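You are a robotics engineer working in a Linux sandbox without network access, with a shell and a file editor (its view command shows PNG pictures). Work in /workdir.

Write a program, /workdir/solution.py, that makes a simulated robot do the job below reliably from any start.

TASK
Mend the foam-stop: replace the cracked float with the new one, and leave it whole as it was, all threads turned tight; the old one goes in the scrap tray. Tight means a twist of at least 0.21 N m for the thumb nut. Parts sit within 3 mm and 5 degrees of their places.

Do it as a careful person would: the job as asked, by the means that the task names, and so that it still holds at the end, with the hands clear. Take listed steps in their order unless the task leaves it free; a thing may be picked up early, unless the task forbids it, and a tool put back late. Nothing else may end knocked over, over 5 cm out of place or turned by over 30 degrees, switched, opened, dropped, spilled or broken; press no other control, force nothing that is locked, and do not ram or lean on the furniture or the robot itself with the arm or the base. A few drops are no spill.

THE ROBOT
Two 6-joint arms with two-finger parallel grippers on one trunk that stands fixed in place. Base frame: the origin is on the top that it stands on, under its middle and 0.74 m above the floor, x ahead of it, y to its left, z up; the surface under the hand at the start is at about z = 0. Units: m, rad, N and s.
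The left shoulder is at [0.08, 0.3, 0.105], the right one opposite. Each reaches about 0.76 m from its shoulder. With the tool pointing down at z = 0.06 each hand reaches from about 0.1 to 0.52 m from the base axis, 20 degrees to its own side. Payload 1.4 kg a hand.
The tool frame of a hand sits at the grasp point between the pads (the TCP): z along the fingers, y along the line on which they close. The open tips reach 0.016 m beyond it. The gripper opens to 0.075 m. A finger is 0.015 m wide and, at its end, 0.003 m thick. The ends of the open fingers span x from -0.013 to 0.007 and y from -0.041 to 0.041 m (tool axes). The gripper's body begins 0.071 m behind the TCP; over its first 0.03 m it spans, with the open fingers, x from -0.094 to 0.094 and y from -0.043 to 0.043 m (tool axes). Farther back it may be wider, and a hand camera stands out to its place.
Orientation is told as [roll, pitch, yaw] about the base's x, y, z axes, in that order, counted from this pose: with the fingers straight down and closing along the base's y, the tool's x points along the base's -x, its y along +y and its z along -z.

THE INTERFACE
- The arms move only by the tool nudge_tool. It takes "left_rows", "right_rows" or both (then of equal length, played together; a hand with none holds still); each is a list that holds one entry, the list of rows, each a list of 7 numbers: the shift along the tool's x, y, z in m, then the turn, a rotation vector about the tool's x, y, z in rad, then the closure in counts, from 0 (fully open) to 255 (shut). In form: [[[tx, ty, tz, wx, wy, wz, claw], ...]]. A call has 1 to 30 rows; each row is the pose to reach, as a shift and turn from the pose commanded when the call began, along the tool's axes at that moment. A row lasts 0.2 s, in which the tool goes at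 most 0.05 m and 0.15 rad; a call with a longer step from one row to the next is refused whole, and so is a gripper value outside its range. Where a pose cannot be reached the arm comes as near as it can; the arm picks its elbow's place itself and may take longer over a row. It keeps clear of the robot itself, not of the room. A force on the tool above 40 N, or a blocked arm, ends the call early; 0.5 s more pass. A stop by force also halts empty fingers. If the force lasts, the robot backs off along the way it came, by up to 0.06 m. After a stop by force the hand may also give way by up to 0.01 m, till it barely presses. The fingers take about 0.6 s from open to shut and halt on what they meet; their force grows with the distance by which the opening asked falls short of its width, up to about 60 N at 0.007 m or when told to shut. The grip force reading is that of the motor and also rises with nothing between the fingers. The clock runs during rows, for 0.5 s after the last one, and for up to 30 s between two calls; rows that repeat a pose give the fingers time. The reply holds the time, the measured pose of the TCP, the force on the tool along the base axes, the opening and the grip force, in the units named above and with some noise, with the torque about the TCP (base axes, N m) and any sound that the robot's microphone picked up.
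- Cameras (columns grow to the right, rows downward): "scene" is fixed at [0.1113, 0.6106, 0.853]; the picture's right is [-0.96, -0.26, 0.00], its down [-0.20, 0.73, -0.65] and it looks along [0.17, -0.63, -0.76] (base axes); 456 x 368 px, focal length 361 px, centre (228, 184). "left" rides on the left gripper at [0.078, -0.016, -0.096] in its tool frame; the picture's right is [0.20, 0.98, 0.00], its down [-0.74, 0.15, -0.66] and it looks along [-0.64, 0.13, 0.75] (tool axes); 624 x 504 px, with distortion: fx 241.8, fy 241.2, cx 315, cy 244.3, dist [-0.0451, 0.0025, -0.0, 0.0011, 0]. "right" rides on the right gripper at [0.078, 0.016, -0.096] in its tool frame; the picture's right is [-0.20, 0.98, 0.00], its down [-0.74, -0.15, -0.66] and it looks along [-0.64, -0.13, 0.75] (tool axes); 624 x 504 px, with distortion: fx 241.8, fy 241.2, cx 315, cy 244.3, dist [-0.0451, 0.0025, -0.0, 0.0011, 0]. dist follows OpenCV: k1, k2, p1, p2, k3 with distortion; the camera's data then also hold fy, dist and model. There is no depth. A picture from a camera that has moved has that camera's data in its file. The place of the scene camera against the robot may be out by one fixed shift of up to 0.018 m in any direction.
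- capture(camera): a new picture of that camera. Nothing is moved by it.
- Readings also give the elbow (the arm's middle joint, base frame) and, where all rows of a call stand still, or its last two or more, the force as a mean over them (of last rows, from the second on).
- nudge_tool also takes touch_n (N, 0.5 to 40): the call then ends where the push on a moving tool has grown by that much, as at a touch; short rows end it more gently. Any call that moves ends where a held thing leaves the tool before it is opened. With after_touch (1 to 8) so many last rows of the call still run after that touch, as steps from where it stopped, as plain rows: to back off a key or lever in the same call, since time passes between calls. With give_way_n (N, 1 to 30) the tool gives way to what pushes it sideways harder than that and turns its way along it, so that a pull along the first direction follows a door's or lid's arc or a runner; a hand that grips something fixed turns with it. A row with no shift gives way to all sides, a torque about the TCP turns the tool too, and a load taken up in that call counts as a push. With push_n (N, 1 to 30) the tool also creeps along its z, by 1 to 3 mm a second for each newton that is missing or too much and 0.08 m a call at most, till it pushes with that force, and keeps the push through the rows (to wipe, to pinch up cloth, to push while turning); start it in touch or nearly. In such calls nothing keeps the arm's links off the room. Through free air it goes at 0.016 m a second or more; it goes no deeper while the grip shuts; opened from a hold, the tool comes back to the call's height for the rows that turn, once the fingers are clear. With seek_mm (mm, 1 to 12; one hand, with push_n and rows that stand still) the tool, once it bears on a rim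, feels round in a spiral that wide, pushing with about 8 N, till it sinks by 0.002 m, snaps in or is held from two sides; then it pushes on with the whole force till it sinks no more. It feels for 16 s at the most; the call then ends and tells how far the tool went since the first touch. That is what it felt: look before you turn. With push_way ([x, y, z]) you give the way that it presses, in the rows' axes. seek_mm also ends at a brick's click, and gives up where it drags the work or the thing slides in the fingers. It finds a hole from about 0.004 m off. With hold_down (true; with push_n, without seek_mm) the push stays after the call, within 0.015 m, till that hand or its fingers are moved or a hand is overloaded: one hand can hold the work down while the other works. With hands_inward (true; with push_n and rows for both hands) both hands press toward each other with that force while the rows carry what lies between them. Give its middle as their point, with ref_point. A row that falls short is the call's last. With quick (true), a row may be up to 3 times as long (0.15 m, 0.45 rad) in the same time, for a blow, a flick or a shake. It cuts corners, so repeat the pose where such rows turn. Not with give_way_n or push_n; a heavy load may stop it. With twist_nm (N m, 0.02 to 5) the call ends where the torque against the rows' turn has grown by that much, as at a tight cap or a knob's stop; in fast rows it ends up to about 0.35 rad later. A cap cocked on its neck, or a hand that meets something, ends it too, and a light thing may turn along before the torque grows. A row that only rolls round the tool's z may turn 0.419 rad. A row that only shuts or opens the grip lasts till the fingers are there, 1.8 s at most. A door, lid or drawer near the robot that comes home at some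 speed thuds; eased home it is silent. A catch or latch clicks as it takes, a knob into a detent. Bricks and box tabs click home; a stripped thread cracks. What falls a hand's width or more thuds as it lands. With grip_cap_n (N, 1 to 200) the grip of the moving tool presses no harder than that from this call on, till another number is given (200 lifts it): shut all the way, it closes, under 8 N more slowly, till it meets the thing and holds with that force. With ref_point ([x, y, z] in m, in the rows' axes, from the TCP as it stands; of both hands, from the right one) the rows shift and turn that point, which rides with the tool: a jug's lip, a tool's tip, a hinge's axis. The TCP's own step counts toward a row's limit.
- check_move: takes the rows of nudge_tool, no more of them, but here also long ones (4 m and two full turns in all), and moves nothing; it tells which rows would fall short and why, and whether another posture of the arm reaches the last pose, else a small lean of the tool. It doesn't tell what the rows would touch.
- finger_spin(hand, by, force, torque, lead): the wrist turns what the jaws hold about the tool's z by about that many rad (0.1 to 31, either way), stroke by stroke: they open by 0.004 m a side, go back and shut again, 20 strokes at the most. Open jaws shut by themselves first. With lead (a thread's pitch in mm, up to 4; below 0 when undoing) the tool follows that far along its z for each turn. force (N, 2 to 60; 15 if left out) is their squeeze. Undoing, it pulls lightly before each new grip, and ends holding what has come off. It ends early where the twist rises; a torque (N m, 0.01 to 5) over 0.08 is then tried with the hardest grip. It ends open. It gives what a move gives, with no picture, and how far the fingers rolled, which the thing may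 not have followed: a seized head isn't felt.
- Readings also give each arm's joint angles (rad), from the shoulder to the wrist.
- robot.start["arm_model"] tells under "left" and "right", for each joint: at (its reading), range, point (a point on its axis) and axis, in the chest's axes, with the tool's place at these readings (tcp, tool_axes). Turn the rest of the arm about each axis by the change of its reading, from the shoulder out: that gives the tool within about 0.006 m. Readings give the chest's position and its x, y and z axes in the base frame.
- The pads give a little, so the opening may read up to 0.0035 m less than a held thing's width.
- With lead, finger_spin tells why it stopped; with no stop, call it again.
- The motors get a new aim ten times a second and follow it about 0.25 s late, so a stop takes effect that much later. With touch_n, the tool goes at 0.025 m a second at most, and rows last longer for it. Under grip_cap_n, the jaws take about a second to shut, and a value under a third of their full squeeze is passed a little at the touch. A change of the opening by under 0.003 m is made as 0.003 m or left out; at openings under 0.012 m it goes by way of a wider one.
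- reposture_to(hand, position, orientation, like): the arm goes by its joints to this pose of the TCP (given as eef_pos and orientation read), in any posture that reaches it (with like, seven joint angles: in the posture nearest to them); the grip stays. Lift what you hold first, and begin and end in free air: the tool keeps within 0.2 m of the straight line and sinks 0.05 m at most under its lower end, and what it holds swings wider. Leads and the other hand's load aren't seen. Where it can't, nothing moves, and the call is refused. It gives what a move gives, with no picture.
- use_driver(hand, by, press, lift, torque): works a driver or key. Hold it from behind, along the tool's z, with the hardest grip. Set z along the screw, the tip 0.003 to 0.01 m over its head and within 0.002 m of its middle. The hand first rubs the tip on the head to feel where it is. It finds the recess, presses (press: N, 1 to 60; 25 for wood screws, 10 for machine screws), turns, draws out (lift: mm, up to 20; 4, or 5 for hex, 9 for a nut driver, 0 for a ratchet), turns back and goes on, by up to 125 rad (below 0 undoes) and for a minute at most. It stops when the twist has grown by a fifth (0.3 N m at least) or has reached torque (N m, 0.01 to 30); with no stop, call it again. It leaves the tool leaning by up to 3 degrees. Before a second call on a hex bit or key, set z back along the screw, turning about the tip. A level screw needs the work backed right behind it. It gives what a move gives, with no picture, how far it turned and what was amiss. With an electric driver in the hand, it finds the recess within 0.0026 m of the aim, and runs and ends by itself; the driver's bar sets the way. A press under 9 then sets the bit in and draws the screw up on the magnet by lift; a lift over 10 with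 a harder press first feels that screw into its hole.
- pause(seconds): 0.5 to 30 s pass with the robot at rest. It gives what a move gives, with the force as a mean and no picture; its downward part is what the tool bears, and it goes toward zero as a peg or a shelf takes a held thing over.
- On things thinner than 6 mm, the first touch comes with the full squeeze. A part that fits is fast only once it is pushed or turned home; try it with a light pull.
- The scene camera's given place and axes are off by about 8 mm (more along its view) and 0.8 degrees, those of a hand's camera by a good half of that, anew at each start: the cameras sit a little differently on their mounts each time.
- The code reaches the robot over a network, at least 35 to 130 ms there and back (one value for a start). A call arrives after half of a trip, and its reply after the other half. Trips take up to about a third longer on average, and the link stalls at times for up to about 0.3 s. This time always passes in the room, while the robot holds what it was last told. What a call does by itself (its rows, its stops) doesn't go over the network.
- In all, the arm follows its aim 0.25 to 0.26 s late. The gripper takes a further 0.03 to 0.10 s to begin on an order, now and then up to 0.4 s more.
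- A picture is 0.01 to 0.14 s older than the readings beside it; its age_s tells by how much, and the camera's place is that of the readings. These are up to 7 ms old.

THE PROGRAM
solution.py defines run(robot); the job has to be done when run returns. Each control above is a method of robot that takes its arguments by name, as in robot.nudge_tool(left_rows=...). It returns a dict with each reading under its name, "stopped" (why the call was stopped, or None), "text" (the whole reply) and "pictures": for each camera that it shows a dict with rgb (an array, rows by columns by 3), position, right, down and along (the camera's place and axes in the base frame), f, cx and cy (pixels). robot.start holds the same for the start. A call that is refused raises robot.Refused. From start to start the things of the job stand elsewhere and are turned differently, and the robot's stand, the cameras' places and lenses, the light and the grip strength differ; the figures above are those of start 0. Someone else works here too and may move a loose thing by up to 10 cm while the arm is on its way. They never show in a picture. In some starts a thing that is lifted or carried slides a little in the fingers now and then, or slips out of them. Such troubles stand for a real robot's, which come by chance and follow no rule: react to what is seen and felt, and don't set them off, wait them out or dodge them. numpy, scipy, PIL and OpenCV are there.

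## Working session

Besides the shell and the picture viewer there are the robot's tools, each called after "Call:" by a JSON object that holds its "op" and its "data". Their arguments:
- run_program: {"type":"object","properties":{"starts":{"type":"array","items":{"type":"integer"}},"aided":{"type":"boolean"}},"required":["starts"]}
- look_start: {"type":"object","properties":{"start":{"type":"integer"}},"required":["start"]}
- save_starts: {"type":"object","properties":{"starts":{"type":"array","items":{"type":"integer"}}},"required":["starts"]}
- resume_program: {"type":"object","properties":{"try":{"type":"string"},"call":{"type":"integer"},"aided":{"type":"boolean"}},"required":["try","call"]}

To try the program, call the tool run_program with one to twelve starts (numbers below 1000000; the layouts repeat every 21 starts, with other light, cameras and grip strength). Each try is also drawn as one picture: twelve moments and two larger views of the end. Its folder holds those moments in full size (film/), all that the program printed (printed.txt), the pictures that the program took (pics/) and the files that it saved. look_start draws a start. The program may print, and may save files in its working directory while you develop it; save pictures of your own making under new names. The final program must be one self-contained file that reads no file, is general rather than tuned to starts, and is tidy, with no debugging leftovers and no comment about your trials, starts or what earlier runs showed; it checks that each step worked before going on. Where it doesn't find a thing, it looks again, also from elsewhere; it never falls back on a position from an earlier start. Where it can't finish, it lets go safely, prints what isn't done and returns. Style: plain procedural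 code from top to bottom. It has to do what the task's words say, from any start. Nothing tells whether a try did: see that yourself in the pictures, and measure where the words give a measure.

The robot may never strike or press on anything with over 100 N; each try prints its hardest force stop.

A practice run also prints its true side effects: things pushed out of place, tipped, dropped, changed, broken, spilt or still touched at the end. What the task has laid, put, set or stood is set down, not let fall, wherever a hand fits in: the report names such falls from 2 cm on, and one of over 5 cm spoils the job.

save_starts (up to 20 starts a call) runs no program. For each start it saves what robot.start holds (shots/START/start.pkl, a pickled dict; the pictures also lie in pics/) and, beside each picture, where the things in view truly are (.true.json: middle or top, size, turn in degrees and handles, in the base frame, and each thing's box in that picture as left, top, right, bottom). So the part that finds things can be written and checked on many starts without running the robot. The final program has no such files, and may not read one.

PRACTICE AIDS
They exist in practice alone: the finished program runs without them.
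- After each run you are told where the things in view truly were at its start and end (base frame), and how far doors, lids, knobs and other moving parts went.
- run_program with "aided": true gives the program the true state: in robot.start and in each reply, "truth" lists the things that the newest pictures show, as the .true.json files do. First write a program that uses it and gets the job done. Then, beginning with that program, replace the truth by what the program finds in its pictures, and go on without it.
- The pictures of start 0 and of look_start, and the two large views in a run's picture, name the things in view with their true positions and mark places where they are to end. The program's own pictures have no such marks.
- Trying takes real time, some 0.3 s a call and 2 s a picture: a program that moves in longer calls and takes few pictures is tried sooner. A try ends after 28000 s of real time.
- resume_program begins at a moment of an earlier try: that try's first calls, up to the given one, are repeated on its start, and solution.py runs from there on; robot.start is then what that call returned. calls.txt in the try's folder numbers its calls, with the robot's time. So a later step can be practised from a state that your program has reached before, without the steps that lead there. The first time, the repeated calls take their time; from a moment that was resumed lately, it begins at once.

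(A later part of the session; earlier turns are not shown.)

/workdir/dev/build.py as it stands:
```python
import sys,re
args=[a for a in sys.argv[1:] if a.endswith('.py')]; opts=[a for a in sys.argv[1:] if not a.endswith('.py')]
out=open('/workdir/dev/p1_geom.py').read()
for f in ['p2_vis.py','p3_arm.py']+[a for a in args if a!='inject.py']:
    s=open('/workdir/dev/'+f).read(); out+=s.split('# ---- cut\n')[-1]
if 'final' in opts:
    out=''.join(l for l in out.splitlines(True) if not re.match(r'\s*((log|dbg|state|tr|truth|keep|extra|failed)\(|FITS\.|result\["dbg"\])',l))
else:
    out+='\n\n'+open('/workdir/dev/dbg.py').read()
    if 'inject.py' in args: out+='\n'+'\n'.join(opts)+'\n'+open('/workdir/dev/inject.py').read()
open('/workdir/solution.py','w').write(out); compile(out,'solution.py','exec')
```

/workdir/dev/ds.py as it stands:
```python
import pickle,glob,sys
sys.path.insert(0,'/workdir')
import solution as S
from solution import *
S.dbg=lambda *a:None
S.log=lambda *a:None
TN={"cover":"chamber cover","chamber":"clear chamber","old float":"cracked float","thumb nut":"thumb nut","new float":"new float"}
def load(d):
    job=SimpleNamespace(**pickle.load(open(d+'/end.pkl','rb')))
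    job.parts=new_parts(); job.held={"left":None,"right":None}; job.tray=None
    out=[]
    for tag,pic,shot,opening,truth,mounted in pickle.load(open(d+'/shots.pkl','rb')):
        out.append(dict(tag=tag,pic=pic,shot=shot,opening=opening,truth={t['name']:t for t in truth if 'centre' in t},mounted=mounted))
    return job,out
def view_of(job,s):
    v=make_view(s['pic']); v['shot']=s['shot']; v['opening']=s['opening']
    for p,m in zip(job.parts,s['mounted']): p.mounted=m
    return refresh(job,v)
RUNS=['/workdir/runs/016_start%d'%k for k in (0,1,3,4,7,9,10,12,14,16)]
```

View /workdir/runs/041_start1003/film.png

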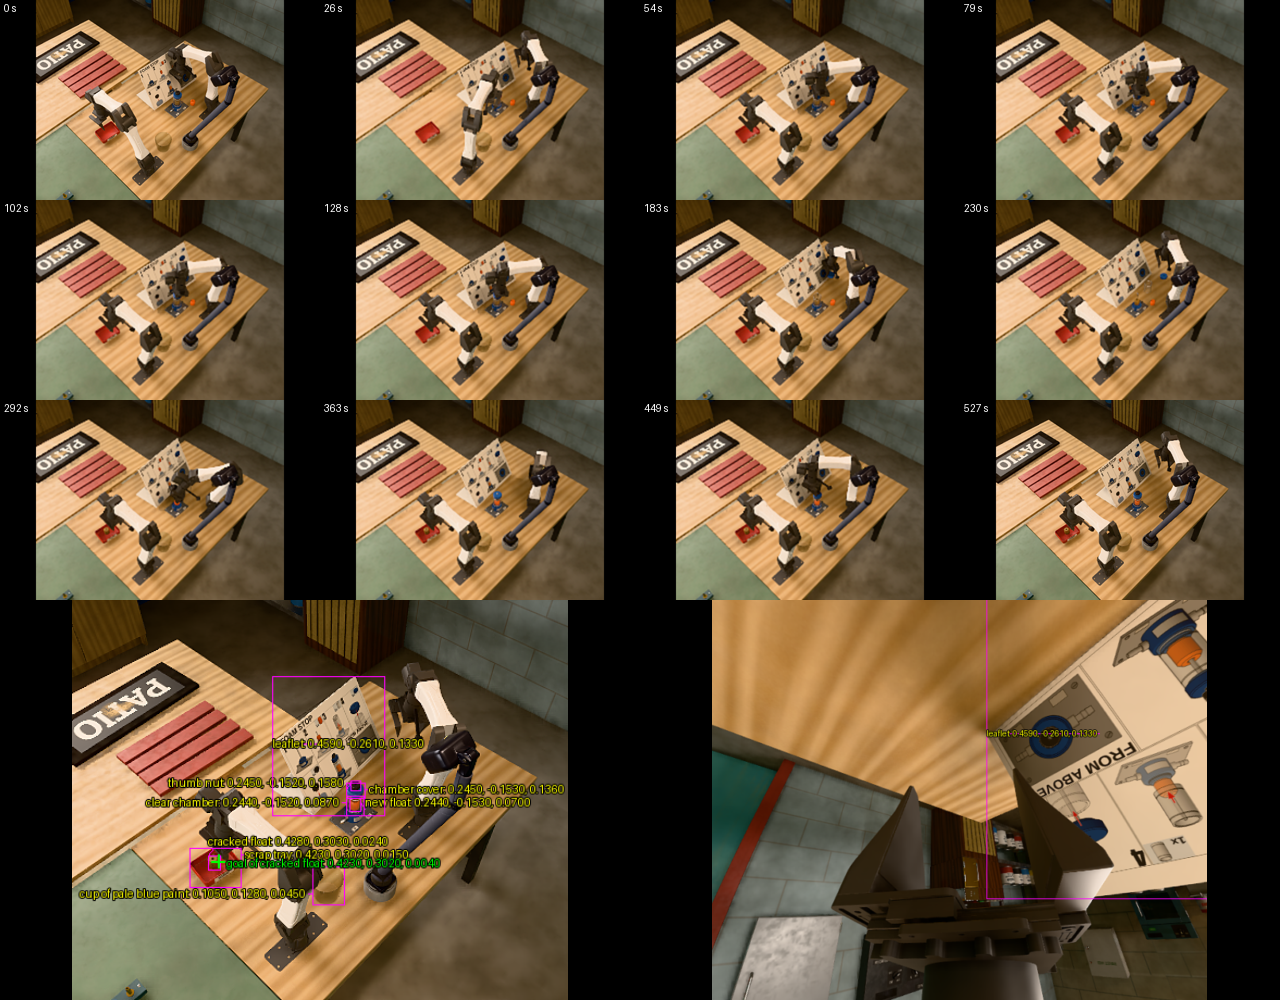

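View /workdir/runs/041_start1006/film.png

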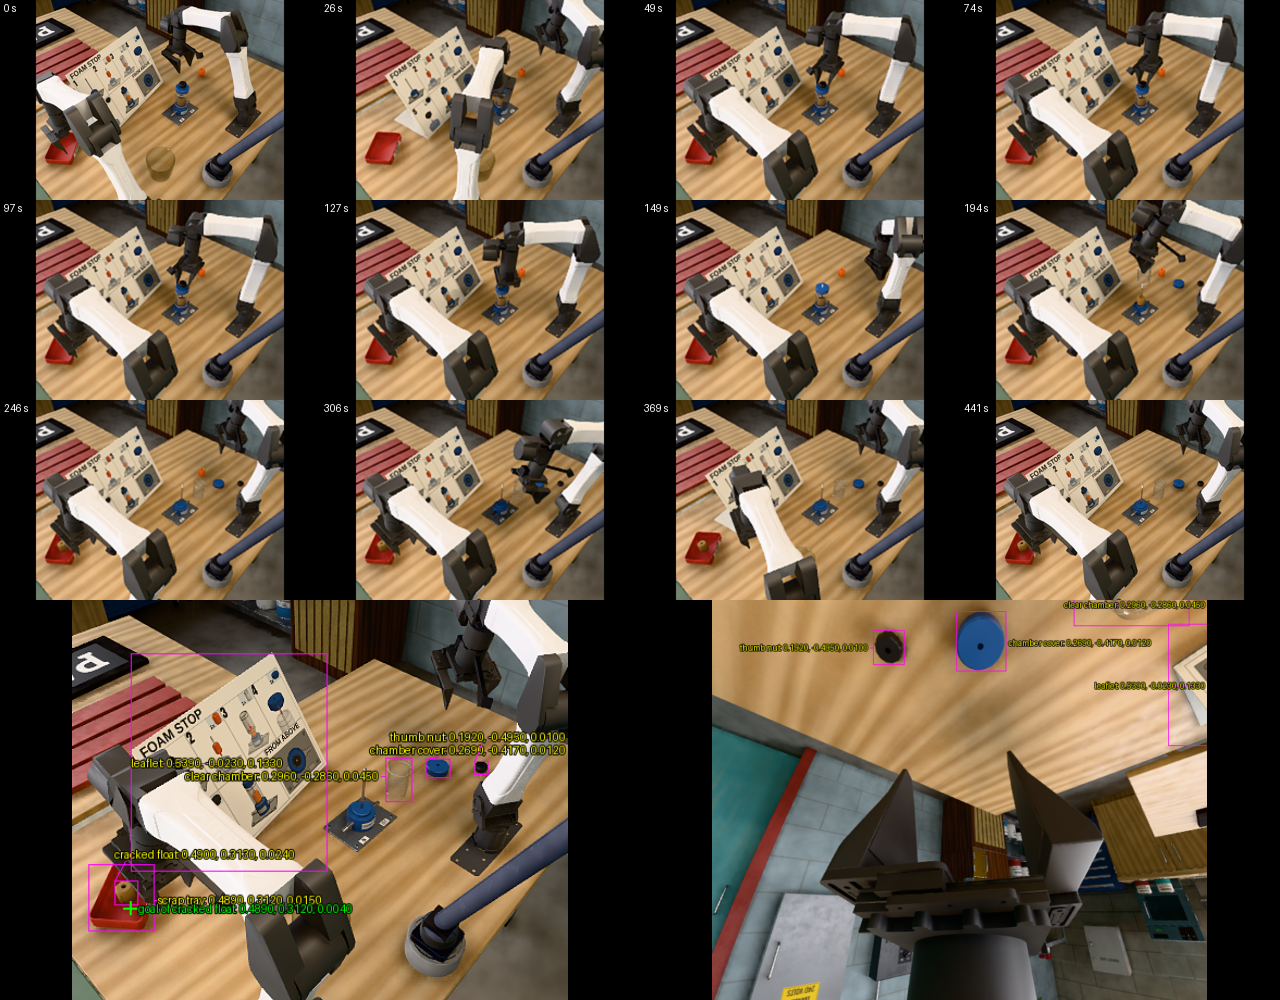

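```bash
cd /workdir/dev; python3 build.py p4_parts.py p5_job.py
```

```text
(no output)
```

Call:
{"op": "run_program", "data": {"starts": [1003,1004,1006,20], "aided": true}}

```text
start 1003: the program ran to its end; ended at 546 s after 391 calls; force stops 0; side effects: none; picture: runs/042_start1003/film.png
truly, at the start (base frame, m): new float middle [0.189, -0.253, 0.02], turned -115.0 degrees; clear chamber middle [0.245, -0.152, 0.087], turned -90.0 degrees; chamber cover middle [0.245, -0.152, 0.136], turned -90.0 degrees; thumb nut middle [0.245, -0.152, 0.158], turned -90.0 degrees; cracked float middle [0.245, -0.152, 0.07], turned -90.0 degrees; scrap tray top [0.423, 0.302, 0.004], turned -96.0 degrees; scrap tray middle [0.423, 0.302, 0.015], turned -96.0 degrees; leaflet middle [0.426, -0.248, 0.133], turned -93.0 degrees; cup of pale blue paint middle [0.105, 0.128, 0.045], turned -78.0 degrees
truly, at the end (base frame, m): new float middle [0.245, -0.152, 0.07], turned -66.0 degrees; clear chamber middle [0.245, -0.151, 0.087], turned -88.0 degrees; chamber cover middle [0.244, -0.152, 0.136], turned -74.0 degrees; thumb nut middle [0.245, -0.152, 0.158], turned -82.0 degrees; cracked float middle [0.427, 0.304, 0.024], turned -22.0 degrees; scrap tray top [0.423, 0.302, 0.004], turned -96.0 degrees; scrap tray middle [0.423, 0.302, 0.015], turned -96.0 degrees; leaflet middle [0.454, -0.26, 0.133], turned -86.0 degrees; cup of pale blue paint middle [0.105, 0.128, 0.045], turned -78.0 degrees
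The thumb nut took 5.6 turns and a twist of 0.40 N m.
The new float is in, the thumb nut is tight and the old float is in the scrap tray.

start 1004: the program ran to its end; ended at 517 s after 321 calls; force stops 0; side effects: none; picture: runs/042_start1004/film.png
truly, at the start (base frame, m): new float middle [0.15, -0.16, 0.02], turned 55.0 degrees; clear chamber middle [0.245, -0.152, 0.087], turned -90.0 degrees; chamber cover middle [0.245, -0.152, 0.136], turned -90.0 degrees; thumb nut middle [0.245, -0.152, 0.158], turned -90.0 degrees; cracked float middle [0.245, -0.152, 0.07], turned -90.0 degrees; scrap tray top [0.394, 0.315, 0.004], turned -52.0 degrees; scrap tray middle [0.394, 0.315, 0.015], turned -52.0 degrees; leaflet middle [0.448, -0.109, 0.133], turned -89.0 degrees; cup of pale blue paint middle [0.105, 0.128, 0.045], turned -78.0 degrees
truly, at the end (base frame, m): new float middle [0.244, -0.152, 0.07], turned 66.0 degrees; clear chamber middle [0.245, -0.152, 0.087], turned -79.0 degrees; chamber cover middle [0.245, -0.152, 0.136], turned -56.0 degrees; thumb nut middle [0.245, -0.152, 0.158], turned -82.0 degrees; cracked float middle [0.394, 0.319, 0.024], turned -19.0 degrees; scrap tray top [0.394, 0.315, 0.004], turned -52.0 degrees; scrap tray middle [0.394, 0.315, 0.015], turned -52.0 degrees; cup of pale blue paint middle [0.105, 0.128, 0.045], turned -78.0 degrees; leaflet middle [0.448, -0.109, 0.133], turned -89.0 degrees
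The thumb nut took 5.8 turns and a twist of 0.37 N m.
The new float is in, the thumb nut is tight and the old float is in the scrap tray.

start 1006: the program ran to its end; ended at 470 s after 297 calls; force stops 0; side effects: none; picture: runs/042_start1006/film.png
truly, at the start (base frame, m): new float middle [0.379, -0.423, 0.02], turned 113.0 degrees; clear chamber middle [0.295, -0.152, 0.087], turned -90.0 degrees; chamber cover middle [0.295, -0.152, 0.136], turned -90.0 degrees; thumb nut middle [0.295, -0.152, 0.158], turned -90.0 degrees; cracked float middle [0.295, -0.152, 0.07], turned -90.0 degrees; scrap tray top [0.489, 0.312, 0.004], turned -51.0 degrees; scrap tray middle [0.489, 0.312, 0.015], turned -51.0 degrees; cup of pale blue paint middle [0.155, 0.128, 0.045], turned -78.0 degrees; leaflet middle [0.539, -0.023, 0.133], turned -79.0 degrees
truly, at the end (base frame, m): new float middle [0.295, -0.153, 0.07], turned 167.0 degrees; clear chamber middle [0.295, -0.153, 0.087], turned -88.0 degrees; chamber cover middle [0.295, -0.153, 0.136], turned -54.0 degrees; thumb nut middle [0.295, -0.152, 0.158], turned -69.0 degrees; cracked float middle [0.491, 0.313, 0.024], turned -25.0 degrees; scrap tray top [0.489, 0.312, 0.004], turned -51.0 degrees; scrap tray middle [0.489, 0.312, 0.015], turned -51.0 degrees; leaflet middle [0.539, -0.023, 0.133], turned -79.0 degrees
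The thumb nut took 6.1 turns and a twist of 0.40 N m.
The new float is in, the thumb nut is tight and the old float is in the scrap tray.

start 20: the program ran to its end; ended at 485 s after 295 calls; force stops 0; side effects: none; picture: runs/042_start20/film.png
truly, at the start (base frame, m): new float middle [0.354, -0.321, 0.02], turned -164.0 degrees; clear chamber middle [0.295, -0.152, 0.087], turned -90.0 degrees; chamber cover middle [0.295, -0.152, 0.136], turned -90.0 degrees; thumb nut middle [0.295, -0.152, 0.158], turned -90.0 degrees; cracked float middle [0.295, -0.152, 0.07], turned -90.0 degrees; scrap tray top [0.459, 0.33, 0.004], turned -79.0 degrees; scrap tray middle [0.459, 0.33, 0.015], turned -79.0 degrees; leaflet middle [0.54, -0.049, 0.133], turned -90.0 degrees; cup of pale blue paint middle [0.155, 0.128, 0.045], turned -78.0 degrees
truly, at the end (base frame, m): new float middle [0.295, -0.153, 0.07], turned -128.0 degrees; clear chamber middle [0.295, -0.153, 0.087], turned -91.0 degrees; chamber cover middle [0.295, -0.152, 0.136], turned -88.0 degrees; thumb nut middle [0.295, -0.152, 0.158], turned -70.0 degrees; cracked float middle [0.463, 0.332, 0.024], turned -22.0 degrees; scrap tray top [0.459, 0.33, 0.004], turned -79.0 degrees; scrap tray middle [0.459, 0.33, 0.015], turned -79.0 degrees; cup of pale blue paint middle [0.155, 0.128, 0.045], turned -78.0 degrees; leaflet middle [0.54, -0.049, 0.133], turned -90.0 degrees
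The thumb nut took 6.1 turns and a twist of 0.37 N m.
The new float is in, the thumb nut is tight and the old float is in the scrap tray.
```

```bash
cd /workdir/dev; grep -n -B12 -A12 "MOVED" ../runs/042_start1003/log.txt | cut -c1-200 | head -120; grep -E "SHORT|LOST|PUT|GRIP" ../runs/042_start1003/log.txt | cut -c1-160
```

```text
112-     check [ 313.84 -484.37   20.86] [ 0.21 -0.16 -0.96] 3 every row is in reach
113-     check [ 339.57 -442.37   20.86] [ 0.23 -0.12 -0.96] 3 every row is in reach
114-     check [ 324.45 -370.76   20.86] [ 0.25 -0.07 -0.96] 3 every row is in reach
115-     check [ 303.84 -497.41   20.86] [ 0.2  -0.17 -0.96] 4 every row is in reach
116-     check [ 308.23 -352.66   20.86] [ 0.26 -0.06 -0.96] 3 every row is in reach
117-     check [ 339.4  -390.69   20.86] [ 0.25 -0.08 -0.96] 3 every row is in reach
118-     check [ 346.65 -427.54   20.86] [ 0.24 -0.11 -0.96] 3 every row is in reach
119-t=182 PUT cover [ 347.67 -428.02    0.  ] z [ 0.24 -0.11 -0.96]
120-t=187 feel 16.9 right [ 352.43 -429.71   53.67] tilt 16.9 y_z 0.6 open 0.0548 grip 22.3 F [-0.7, -0.3, -0.3] M [0.01, 0.0, 0.01] stopped in row 3 (right hand): the force on the tool changed by as 
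121-     check [ 293.17 -509.9    20.86] [ 0.2  -0.18 -0.96] 3 every row is in reach
122-t=187 PUT cover [ 293.99 -510.68    0.  ] z [ 0.2  -0.18 -0.96]
123-t=193 feel 16.9 right [ 294.12 -510.06   22.15] tilt 15.6 y_z -0.1 open 0.0548 grip 22.4 F [-0.1, -0.8, 0.3] M [0.02, 0.02, 0.02] stopped in row 8 (right hand): the force on the tool changed by as
124:t=195 MOVED leaflet [0.426, -0.248, 0.133] [0.454, -0.26, 0.133]
125-  fit 30 cover [(0.94, 111)]
126-  sighted cover [ 294.37 -511.18    0.  ] [0. 0.] 0.17
127-     TRUE chamber cover [0.296, -0.511, 0.012] yaw -170.0 tilt 0
128-KEPT remove_chamber t 194.8
129-  fit 31 unit [(0.74, 135)]
130-t=208 shut on chamber right [ 244.85 -151.88  122.37] tilt 25.1 y_z 0.2 open 0.0521 grip 22.4 F [-0.6, -0.3, 0.8] M [0.0, -0.01, -0.01] None
131-t=214 feel 253.3 right [ 243.75 -152.95  252.7 ] tilt 24.8 y_z 0.3 open 0.0521 grip 21.7 F [0.7, 0.5, -1.3] M [0.02, -0.02, -0.01] None
132-     TRUE clear chamber [0.242, -0.152, 0.217] yaw -90.0 tilt 0
133-     check [ 291.89 -324.58   80.61] [ 0.42 -0.04 -0.91] 5 every row is in reach
134-t=214 PUT chamber [ 293.61 -324.46    0.  ] z [ 0.42 -0.04 -0.91]
135-     bare [ 293.61 -324.46    0.  ] 0.5623003194888179 1.0 0.0 0.18554984
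136-t=222 feel 76.6 right [ 293.83 -325.68   79.79] tilt 25.1 y_z 0.3 open 0.0521 grip 21.6 F [-0.1, 0.5, 3.9] M [-0.09, 0.1, -0.02] None
t=143 PUT thumb nut [ 187.89 -496.99    0.  ] z [ 0.   -0.01 -1.  ]
t=171 PUT cover [ 263.42 -417.4     0.  ] z [ 0.23 -0.13 -0.96]
t=176 PUT cover [ 307.31 -460.57    0.  ] z [ 0.22 -0.15 -0.96]
t=179 PUT cover [ 302.42 -378.7     0.  ] z [ 0.25 -0.08 -0.96]
t=182 PUT cover [ 347.67 -428.02    0.  ] z [ 0.24 -0.11 -0.96]
t=187 PUT cover [ 293.99 -510.68    0.  ] z [ 0.2  -0.18 -0.96]
t=214 PUT chamber [ 293.61 -324.46    0.  ] z [ 0.42 -0.04 -0.91]
t=267 GRIP right new float cost 0.7 z [ 0.49 -0.09 -0.87] at [ 186.73 -252.82   35.33] after None
t=297 GRIP right chamber cost 0.1 z [ 0.42 -0.04 -0.91] at [ 293.38 -324.63   79.53] after None
t=326 GRIP right cover cost 0.1 z [ 0.19 -0.17 -0.97] at [ 293.41 -510.31   21.33] after None
t=355 GRIP right thumb nut cost 0.2 z [ 0.08 -0.13 -0.99] at [ 187.4  -497.49   20.44] after None
```

```bash
cd /workdir/dev; sed -n 1,112p ../runs/042_start1003/log.txt | grep -v "roll \|shut on" | cut -c1-170 | awk '/check/{n++; if(n>3)next} !/check/{n=0} {print}' | tail -70; grep -c "check \[" ../runs/042_start1003/log.txt; ls ../runs/042_start1003/*.pkl
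```

```text
  fit 1 tool [(0.76, 44)]
  fit 2 guess unit [(0.79, 202)]
  fit 3 unit [(0.79, 204)]
  fit 4 tool [(0.9, 43)]
  fit 5 unit [(0.77, 195)]
  fit 6 tool [(0.92, 46)]
  fit 7 unit [(0.74, 183)]
  fit 8 tool [(0.92, 44)]
  fit 9 unit [(0.74, 163)]
  fit 10 tool [(0.83, 38)]
  fit 11 unit [(0.78, 200)]
  fit 12 tool [(0.88, 42)]
  fit 13 unit [(0.82, 221)]
  fit 14 tool [(0.89, 42)]
  fit 15 unit [(0.74, 199)]
right unit [ 247.67 -150.59    0.  ] dq [ 0.02 -0.2   0.01 -0.95  1.67  0.84] cam [ 9.07  1.59 -3.77]
  fit 16 tool [(0.7, 37)]
  fit 17 unit [(0.84, 129)]
  fit 18 tool [(0.84, 43)]
  fit 19 unit [(0.88, 188)]
  fit 20 tool [(0.63, 31)]
  fit 21 unit [(0.83, 170)]
left unit [ 246.79 -151.88    0.  ] dq [0.32 0.15 0.31 2.07 1.77 1.32] cam [ 4.07  0.58 -5.8 ]
  fit 22 tray [(0.72, 91)]
  fit 23 new float [(0.47, 20)]
  fit 24 new float [(0.37, 22)]
  fit 25 new float [(0.84, 65)]
  sighted new float [ 189.27 -253.11    0.  ] [0. 0.] 0.30
     TRUE new float [0.189, -0.253, 0.02] yaw -115.0 tilt 0
  fit 26 new float [(0.68, 56)]
  sighted new float [ 189.19 -253.26    0.  ] [0. 0.] 0.29
     TRUE new float [0.189, -0.253, 0.02] yaw -115.0 tilt 0
KEPT remove_thumb_nut t 41.0
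  fit 27 unit [(0.73, 191)]
t=130 feel 189.7 right [ 246.47 -152.83  170.68] tilt 0.3 y_z -0.2 open 0.0304 grip 22.3 F [0.3, -1.4, 1.0] M [0.27, -0.08, 0.01] stopped in row 3 (right hand): the force
t=130 feel 169.7 right [ 246.27 -152.52  170.68] tilt 0.3 y_z -0.2 open 0.0304 grip 22.4 F [0.9, -1.2, 0.5] M [0.08, -0.02, 0.02] None
t=143 feel 189.7 right [ 247.86 -151.59  188.63] tilt 4.0 y_z -3.8 open 0.0314 grip 21.6 F [0.8, 0.0, -0.5] M [-0.03, 0.03, 0.03] None
     TRUE thumb nut [0.248, -0.152, 0.182] yaw 25.0 tilt 5
     check [ 189.03 -498.31   20.01] [-0.01 -0.01 -1.  ] 12 right hand would fall short: row 9 (row 9: joint 6 at its end (1 is at the shoulder); short by 0.03 m and 4.15
     check [ 189.63 -497.12   20.01] [ 0.   -0.01 -1.  ] 10 every row is in reach
t=143 PUT thumb nut [ 187.89 -496.99    0.  ] z [ 0.   -0.01 -1.  ]
     bare [ 187.89 -496.99    0.  ] 0.7571884984025559 1.0 0.0 0.028919125
t=154 feel 16.0 right [ 189.48 -497.56   18.8 ] tilt 0.9 y_z -0.9 open 0.0314 grip 21.0 F [0.4, 1.9, 2.7] M [-0.02, 0.05, -0.02] None
  fit 28 thumb nut [(0.96, 71)]
  sighted thumb nut [ 187.82 -498.15    0.  ] [0. 0.] 0.18
     TRUE thumb nut [0.191, -0.497, 0.01] yaw -134.0 tilt 0
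KEPT remove_cover t 156.5
  fit 29 unit [(0.78, 240)]
t=171 feel 195.5 right [ 244.96 -153.97  192.18] tilt 14.9 y_z -0.1 open 0.0548 grip 22.7 F [-0.8, 0.8, -0.3] M [0.0, 0.0, -0.01] None
     TRUE chamber cover [0.244, -0.153, 0.183] yaw -90.0 tilt 0
     check [ 262.45 -416.81   20.86] [ 0.23 -0.13 -0.96] 6 every row is in reach
t=171 PUT cover [ 263.42 -417.4     0.  ] z [ 0.23 -0.13 -0.96]
     bare [ 263.42 -417.4     0.  ] 0.65814696485623 0.9267246 0.0 0.46152636
     check [ 272.83 -438.15   20.86] [ 0.22 -0.15 -0.96] 3 every row is in reach
     check [ 268.29 -406.05   20.86] [ 0.23 -0.12 -0.96] 3 every row is in reach
     check [ 279.77 -426.81   20.86] [ 0.23 -0.13 -0.96] 3 every row is in reach
t=176 PUT cover [ 307.31 -460.57    0.  ] z [ 0.22 -0.15 -0.96]
     bare [ 307.31 -460.57    0.  ] 0.7028753993610224 0.94007015 0.0 0.28466293
     check [ 314.41 -446.81   20.86] [ 0.23 -0.13 -0.96] 3 every row is in reach
     check [ 297.66 -472.61   20.86] [ 0.21 -0.16 -0.96] 3 every row is in reach
     check [ 301.36 -378.33   20.86] [ 0.25 -0.08 -0.96] 3 every row is in reach
t=179 PUT cover [ 302.42 -378.7     0.  ] z [ 0.25 -0.08 -0.96]
     bare [ 302.42 -378.7     0.  ] 0.7667731629392971 0.8907471 7.5980097e-07 0.40012762
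     check [ 315.59 -398.02   20.86] [ 0.25 -0.1  -0.96] 3 every row is in reach
     check [ 321.75 -433.29   20.86] [ 0.23 -0.12 -0.96] 3 every row is in reach
     check [ 288.3  -484.82   20.86] [ 0.2  -0.17 -0.96] 4 every row is in reach
48
../runs/042_start1003/fasten_thumb_nut.pkl
../runs/042_start1003/refit_chamber.pkl
../runs/042_start1003/refit_cover.pkl
../runs/042_start1003/refit_new_float.pkl
../runs/042_start1003/remove_chamber.pkl
../runs/042_start1003/remove_cover.pkl
../runs/042_start1003/remove_thumb_nut.pkl
../runs/042_start1003/scrap_old_float.pkl
```

```bash
cd /workdir/runs/042_start1003; awk '$2>170 && $2<196 && /capture/' calls.txt; ls pics | grep png | tr '\n' ' '; python3 - <<'E'
import pickle,numpy as np,cv2
for n in ('remove_cover','remove_chamber'):
    j=pickle.load(open(n+'.pkl','rb'))
    v=j['votes']; w=j['walls']
    print(n,w[:,0].min(),w[:,1].min(),w[:,1].max())
    for i in range(0,30,1): print('%.2f'%(0.2+i/100),''.join('#' if x>0 else '.' if x<0 else ' ' for x in v[i]))
E
```

```text
114 176.3 s capture
131 179.5 s capture
136 181.6 s capture
164 194.9 s capture
000_left.png 000_right.png 000_scene.png 004_right.png 007_right.png 009_right.png 011_right.png 014_right.png 016_right.png 019_right.png 023_left.png 025_left.png 027_left.png 030_left.png 033_right.png 036_right.png 121_right.png 126_right.png 129_right.png 138_right.png 155_right.png 160_right.png 189_right.png 192_right.png 202_right.png 207_right.png 211_left.png 222_left.png 229_left.png 237_right.png 244_right.png 254_right.png 257_right.png 266_right.png 275_right.png 278_right.png 287_right.png 296_right.png 299_right.png 308_right.png 432_right.png remove_cover 0.5300000000000002 -0.65 -0.02999999999999947
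0.20 ...........................................               ...................................  
0.21 ..........................................                .....................................
0.22 ..........................................                .....................................
0.23 ..........................................                ..................................###
0.24 ..........................................                .....................................
0.25 ..........................................                .....................................
0.26 ..........................................                .....................................
0.27 ..........................................                .....................................
0.28 ..........................................                .....................................
0.29 ..........................................                .....................................
0.30 ..........................................                .....................................
0.31 ...............................................................................................
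0.32 ...............................................................................................
0.33 ...................# ..........................................................................
0.34 ...................#...........................................................................
0.35 ..................#....................................#######.................................
0.36 ....................................................#.### #### ................................
0.37 .....................................................#.#######.................................
0.38 ........................ ###........................ #.###.###.................................
0.39 .......................# ## ..............##.......... ....###.................................
0.40 ........................####..............##.#........#.....##.................................
0.41 ....................... ...#..............  ...............###.................................
0.42 ...................... ....#...............................##..................................
0.43 ........................... ...............................# ..................................
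0.44 .....................##.... ...................................................................
0.45 ....................###.... ...................................................................
0.46 ....................###........................................................................
0.47 .................... #.........................................................................
0.48 ..................................................................... .........................
0.49 .........................................#.....................................................
remove_chamber 0.5000000000000002 -0.59 -0.02999999999999947
0.20 ...........................................               ...................................  
0.21 ..........................................                .....................................
0.22 ..........................................                .....................................
0.23 ..........................................                ..................................###
0.24 ..........................................                .....................................
0.25 ..........................................                .....................................
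0.26 ..........................................                .....................................
0.27 ..........................................                .....................................
0.28 ..........................................                .....................................
0.29 ..........................................                .....................................
0.30 ..........................................                .....................................
0.31 ...............................................................................................
0.32 ...............................................................................................
0.33 ...................#...........................................................................
0.34 ................... ...........................................................................
0.35 .................. ....................................#######.................................
0.36 ....................................................#.### #### ................................
0.37 .....................................................#.#######.................................
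0.38 ................. .......###........................ #.###.###.................................
0.39 .......................#.## ..............##.......... ....###.................................
0.40 .........................####.............##.#........#.....##.................................
0.41 .......................... ##.............##...............###.................................
0.42 ...........................#...............................##..................................
0.43 ........................... ........ ......................# ..................................
0.44 .....................#..... ...................................................................
0.45 ....................##..... ...................................................................
0.46 ....................###........................................................................
0.47 ...................................  ..........................................................
0.48 .........................................#........................... .........................
0.49 .................................... #...##....................................................
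```

```bash
cd /workdir/runs/042_start1003/pics; python3 -c "
import cv2,numpy as np
ims=[cv2.imread(k+'.png') for k in ('004_right','036_right','129_right','138_right','155_right','160_right')]
cv2.imwrite('/tmp/a.png',cv2.resize(np.vstack([np.hstack(ims[:3]),np.hstack(ims[3:])]),None,fx=.8,fy=.8,interpolation=cv2.INTER_AREA))"
```

```text
(no output)
```

View /tmp/a.png

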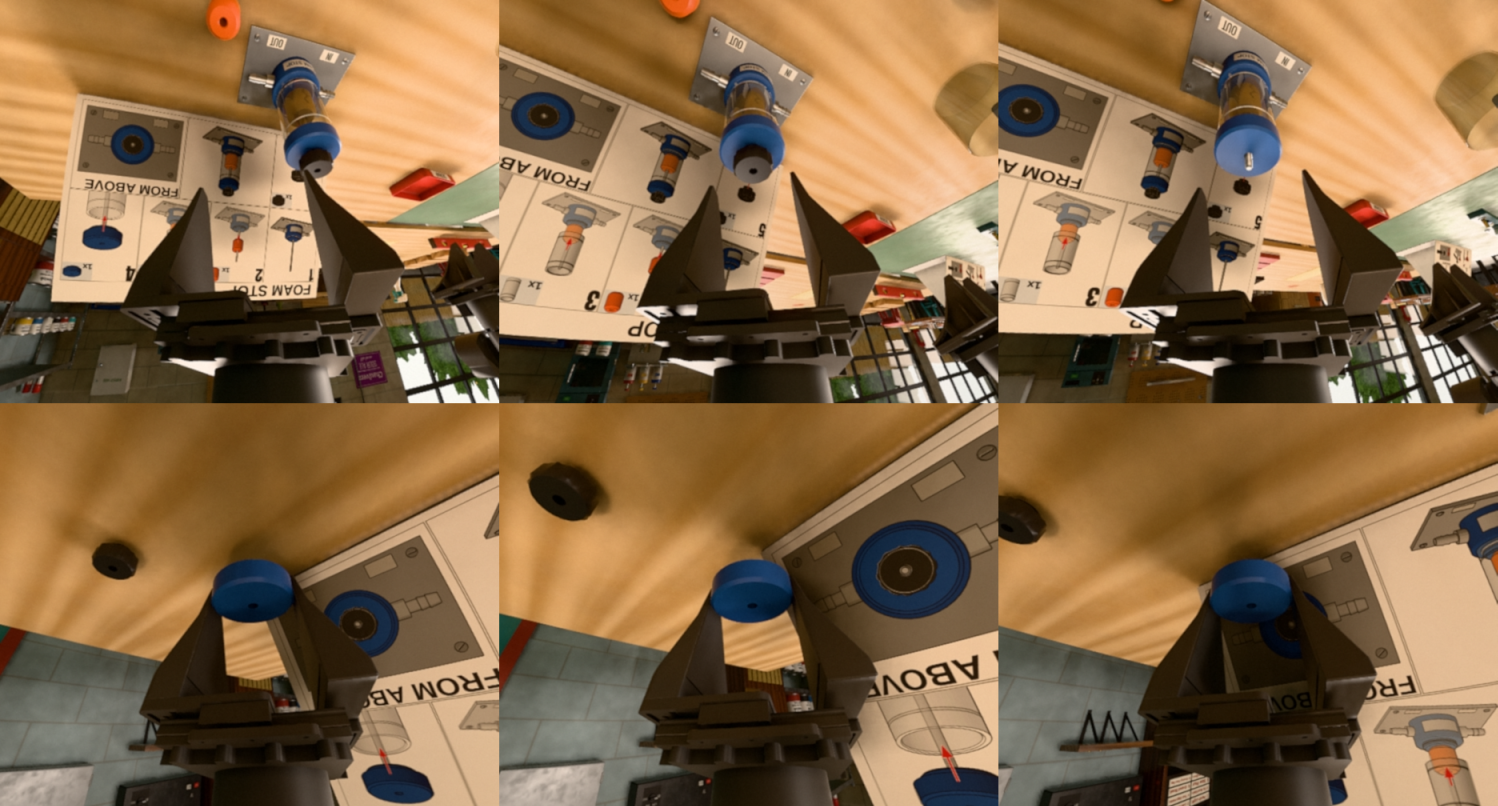

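```bash
cd /workdir; ls shots | wc -l; ls shots | tr '\n' ' '; ls shots/1 shots/1/pics; cat shots/1/pics/000_right.true.json | head -c 1800; ls dev; nproc
```

```text
20
0 1 10 11 12 13 14 15 16 17 18 19 2 3 4 5 6 7 8 9 shots/1:
pics
start.pkl

shots/1/pics:
000_left.json
000_left.png
000_left.true.json
000_right.json
000_right.png
000_right.true.json
000_scene.json
000_scene.png
000_scene.true.json
{"time_s": 0.0, "things": [{"name": "new float", "centre": [0.24, -0.324, 0.02], "size": [0.033, 0.033, 0.04], "yaw": 42.0, "tilt": 0, "foot_top_z": [0.0, 0.04]}, {"name": "clear chamber", "centre": [0.295, -0.102, 0.087], "size": [0.053, 0.053, 0.09], "yaw": -90.0, "tilt": 0, "foot_top_z": [0.042, 0.132], "box": [621, -20, 645, 13]}, {"name": "chamber cover", "centre": [0.295, -0.102, 0.136], "size": [0.056, 0.056, 0.023], "yaw": -90.0, "tilt": 0, "foot_top_z": [0.125, 0.148]}, {"name": "thumb nut", "centre": [0.295, -0.102, 0.158], "size": [0.032, 0.032, 0.02], "yaw": -90.0, "tilt": 0, "foot_top_z": [0.148, 0.168]}, {"name": "cracked float", "centre": [0.295, -0.102, 0.07], "size": [0.033, 0.033, 0.04], "yaw": -90.0, "tilt": 0, "foot_top_z": [0.05, 0.09]}, {"name": "scrap tray", "top": [0.379, 0.266, 0.004], "size": [0.124, 0.094], "yaw": -105.0}, {"name": "scrap tray", "centre": [0.379, 0.266, 0.015], "size": [0.13, 0.1, 0.03], "yaw": -105.0, "tilt": 0, "foot_top_z": [0.0, 0.03]}, {"name": "leaflet", "centre": [0.533, -0.103, 0.133], "size": [0.42, 0.193, 0.265], "yaw": -88.0, "tilt": 0, "foot_top_z": [0.0, 0.265], "box": [308, 156, 657, 528]}, {"name": "cup of pale blue paint", "centre": [0.155, 0.178, 0.045], "size": [0.1, 0.1, 0.09], "yaw": -78.0, "tilt": 0, "foot_top_z": [0.0, 0.09]}]}NOTES.md
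build.py
c1.py
crop.py
dbg.py
ds.py
ds2.py
e1.py
e10.py
e2.py
e3.py
e4.py
e5.py
e6.py
e7.py
e8.py
e9.py
ed.py
fitm.py
g1.py
g2.py
g3.py
g4.py
g5.py
g6.py
g7.py
h1.py
h2.py
h3.py
inject.py
k1.py
k2.py
k3.py
k4.py
kin.py
lint.py
m1.py
m2.py
m3.py
mont.py
off.pkl
old
p1_geom.py
p2_vis.py
p3_arm.py
p4_parts.py
p5_job.py
r1.py
sfm.py
show.sh
slips.py
t1.py
t10.py
t2.py
t3.py
t4.py
t5.py
t6.py
t7.py
t8.py
t9.py
vm.py
w1.py
w2.py
2
```

Call:
{"op": "save_starts", "data": {"starts": [2000,2001,2002,2003,2004,2005,2006,2007,2008,2009,2010,2011,2012,2013,2014,2015,2016,2017,2018,2019]}}

```text
shots/2000: start.pkl, pics/000_scene.true.json, pics/000_right.true.json, pics/000_left.true.json
shots/2001: start.pkl, pics/000_scene.true.json, pics/000_right.true.json, pics/000_left.true.json
shots/2002: start.pkl, pics/000_scene.true.json, pics/000_right.true.json, pics/000_left.true.json
shots/2003: start.pkl, pics/000_scene.true.json, pics/000_right.true.json, pics/000_left.true.json
shots/2004: start.pkl, pics/000_scene.true.json, pics/000_right.true.json, pics/000_left.true.json
shots/2005: start.pkl, pics/000_scene.true.json, pics/000_right.true.json, pics/000_left.true.json
shots/2006: start.pkl, pics/000_scene.true.json, pics/000_right.true.json, pics/000_left.true.json
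shots/2007: start.pkl, pics/000_scene.true.json, pics/000_right.true.json, pics/000_left.true.json
shots/2008: start.pkl, pics/000_scene.true.json, pics/000_right.true.json, pics/000_left.true.json
shots/2009: start.pkl, pics/000_scene.true.json, pics/000_right.true.json, pics/000_left.true.json
shots/2010: start.pkl, pics/000_scene.true.json, pics/000_right.true.json, pics/000_left.true.json
shots/2011: start.pkl, pics/000_scene.true.json, pics/000_right.true.json, pics/000_left.true.json
shots/2012: start.pkl, pics/000_scene.true.json, pics/000_right.true.json, pics/000_left.true.json
shots/2013: start.pkl, pics/000_scene.true.json, pics/000_right.true.json, pics/000_left.true.json
shots/2014: start.pkl, pics/000_scene.true.json, pics/000_right.true.json, pics/000_left.true.json
shots/2015: start.pkl, pics/000_scene.true.json, pics/000_right.true.json, pics/000_left.true.json
shots/2016: start.pkl, pics/000_scene.true.json, pics/000_right.true.json, pics/000_left.true.json
shots/2017: start.pkl, pics/000_scene.true.json, pics/000_right.true.json, pics/000_left.true.json
shots/2018: start.pkl, pics/000_scene.true.json, pics/000_right.true.json, pics/000_left.true.json
shots/2019: start.pkl, pics/000_scene.true.json, pics/000_right.true.json, pics/000_left.true.json
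```

Call:
{"op": "save_starts", "data": {"starts": [2020,2021,2022,2023,2024,2025,2026,2027,2028,2029,2030,2031,2032,2033,2034,2035,2036,2037,2038,2039]}}

```text
shots/2020: start.pkl, pics/000_scene.true.json, pics/000_right.true.json, pics/000_left.true.json
shots/2021: start.pkl, pics/000_scene.true.json, pics/000_right.true.json, pics/000_left.true.json
shots/2022: start.pkl, pics/000_scene.true.json, pics/000_right.true.json, pics/000_left.true.json
shots/2023: start.pkl, pics/000_scene.true.json, pics/000_right.true.json, pics/000_left.true.json
shots/2024: start.pkl, pics/000_scene.true.json, pics/000_right.true.json, pics/000_left.true.json
shots/2025: start.pkl, pics/000_scene.true.json, pics/000_right.true.json, pics/000_left.true.json
shots/2026: start.pkl, pics/000_scene.true.json, pics/000_right.true.json, pics/000_left.true.json
shots/2027: start.pkl, pics/000_scene.true.json, pics/000_right.true.json, pics/000_left.true.json
shots/2028: start.pkl, pics/000_scene.true.json, pics/000_right.true.json, pics/000_left.true.json
shots/2029: start.pkl, pics/000_scene.true.json, pics/000_right.true.json, pics/000_left.true.json
shots/2030: start.pkl, pics/000_scene.true.json, pics/000_right.true.json, pics/000_left.true.json
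shots/2031: start.pkl, pics/000_scene.true.json, pics/000_right.true.json, pics/000_left.true.json
shots/2032: start.pkl, pics/000_scene.true.json, pics/000_right.true.json, pics/000_left.true.json
shots/2033: start.pkl, pics/000_scene.true.json, pics/000_right.true.json, pics/000_left.true.json
shots/2034: start.pkl, pics/000_scene.true.json, pics/000_right.true.json, pics/000_left.true.json
shots/2035: start.pkl, pics/000_scene.true.json, pics/000_right.true.json, pics/000_left.true.json
shots/2036: start.pkl, pics/000_scene.true.json, pics/000_right.true.json, pics/000_left.true.json
shots/2037: start.pkl, pics/000_scene.true.json, pics/000_right.true.json, pics/000_left.true.json
shots/2038: start.pkl, pics/000_scene.true.json, pics/000_right.true.json, pics/000_left.true.json
shots/2039: start.pkl, pics/000_scene.true.json, pics/000_right.true.json, pics/000_left.true.json
```

Call:
{"op": "save_starts", "data": {"starts": [2040,2041,2042,2043,2044,2045,2046,2047,2048,2049,2050,2051,2052,2053,2054,2055,2056,2057,2058,2059]}}

```text
shots/2040: start.pkl, pics/000_scene.true.json, pics/000_right.true.json, pics/000_left.true.json
shots/2041: start.pkl, pics/000_scene.true.json, pics/000_right.true.json, pics/000_left.true.json
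shots/2042: start.pkl, pics/000_scene.true.json, pics/000_right.true.json, pics/000_left.true.json
shots/2043: start.pkl, pics/000_scene.true.json, pics/000_right.true.json, pics/000_left.true.json
shots/2044: start.pkl, pics/000_scene.true.json, pics/000_right.true.json, pics/000_left.true.json
shots/2045: start.pkl, pics/000_scene.true.json, pics/000_right.true.json, pics/000_left.true.json
shots/2046: start.pkl, pics/000_scene.true.json, pics/000_right.true.json, pics/000_left.true.json
shots/2047: start.pkl, pics/000_scene.true.json, pics/000_right.true.json, pics/000_left.true.json
shots/2048: start.pkl, pics/000_scene.true.json, pics/000_right.true.json, pics/000_left.true.json
shots/2049: start.pkl, pics/000_scene.true.json, pics/000_right.true.json, pics/000_left.true.json
shots/2050: start.pkl, pics/000_scene.true.json, pics/000_right.true.json, pics/000_left.true.json
shots/2051: start.pkl, pics/000_scene.true.json, pics/000_right.true.json, pics/000_left.true.json
shots/2052: start.pkl, pics/000_scene.true.json, pics/000_right.true.json, pics/000_left.true.json
shots/2053: start.pkl, pics/000_scene.true.json, pics/000_right.true.json, pics/000_left.true.json
shots/2054: start.pkl, pics/000_scene.true.json, pics/000_right.true.json, pics/000_left.true.json
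shots/2055: start.pkl, pics/000_scene.true.json, pics/000_right.true.json, pics/000_left.true.json
shots/2056: start.pkl, pics/000_scene.true.json, pics/000_right.true.json, pics/000_left.true.json
shots/2057: start.pkl, pics/000_scene.true.json, pics/000_right.true.json, pics/000_left.true.json
shots/2058: start.pkl, pics/000_scene.true.json, pics/000_right.true.json, pics/000_left.true.json
shots/2059: start.pkl, pics/000_scene.true.json, pics/000_right.true.json, pics/000_left.true.json
```

```bash
cd /workdir/dev; cat w2.py | head -60; cat ../runs/042_start1003/pics/004_right.json | head -c 900; ls ../runs/042_start1003/pics | grep true | head -3
```

```text
from ds import *
ims=[]
for d in RUNS:
    j,shots=load(d); j.votes=np.zeros(CELLS.shape[:2]); L=None; j.walls=[]
    for s in shots:
        L=s['truth'].get('leaflet',L)
        if s['tag']=='out': map_walls(j,view_of(j,s))
    im=np.zeros(j.votes.shape+(3,),np.uint8); im[j.votes>0]=(90,90,200); im[j.votes<0]=(150,190,150)
    for x,y,r,t in j.walls: im[int(round((x-CELLS[0,0,0])*100)),int(round((y-CELLS[0,0,1])*100))]=(int(t*900),0,0)
    im=cv2.resize(im,None,fx=4,fy=4,interpolation=cv2.INTER_NEAREST)
    c=np.array(L['centre']); a=L['yaw']*DEG; sz=L['size']
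    P=c[:2]+np.array([[sx*sz[0]/2,sy*sz[1]/2] for sx,sy in ((1,1),(1,-1),(-1,-1),(-1,1))])@np.array([[np.cos(a),np.sin(a)],[-np.sin(a),np.cos(a)]])
    cv2.polylines(im,[np.int32((P-CELLS[0,0,:2])[:,::-1]*400+2)],True,(0,255,255),1)
    ims.append(np.pad(im[::-1,::-1],((0,6),(0,6),(0,0)),constant_values=255))
print(sz)
while len(ims)%4: ims.append(0*ims[0])
cv2.imwrite('/tmp/all.png',np.vstack([np.hstack(ims[k:k+4]) for k in range(0,len(ims),4)]))
{"position": [0.1309, -0.2498, 0.2818], "right": [-0.2354, 0.9701, 0.0593], "down": [0.5304, 0.077, 0.8442], "along": [0.8144, 0.2301, -0.5327], "f": 241.8, "cx": 315.0, "cy": 244.3, "fy": 241.2, "dist": [-0.0451, 0.0025, -0.0, 0.0011, 0], "model": "radial", "age_s": 0.049}
```

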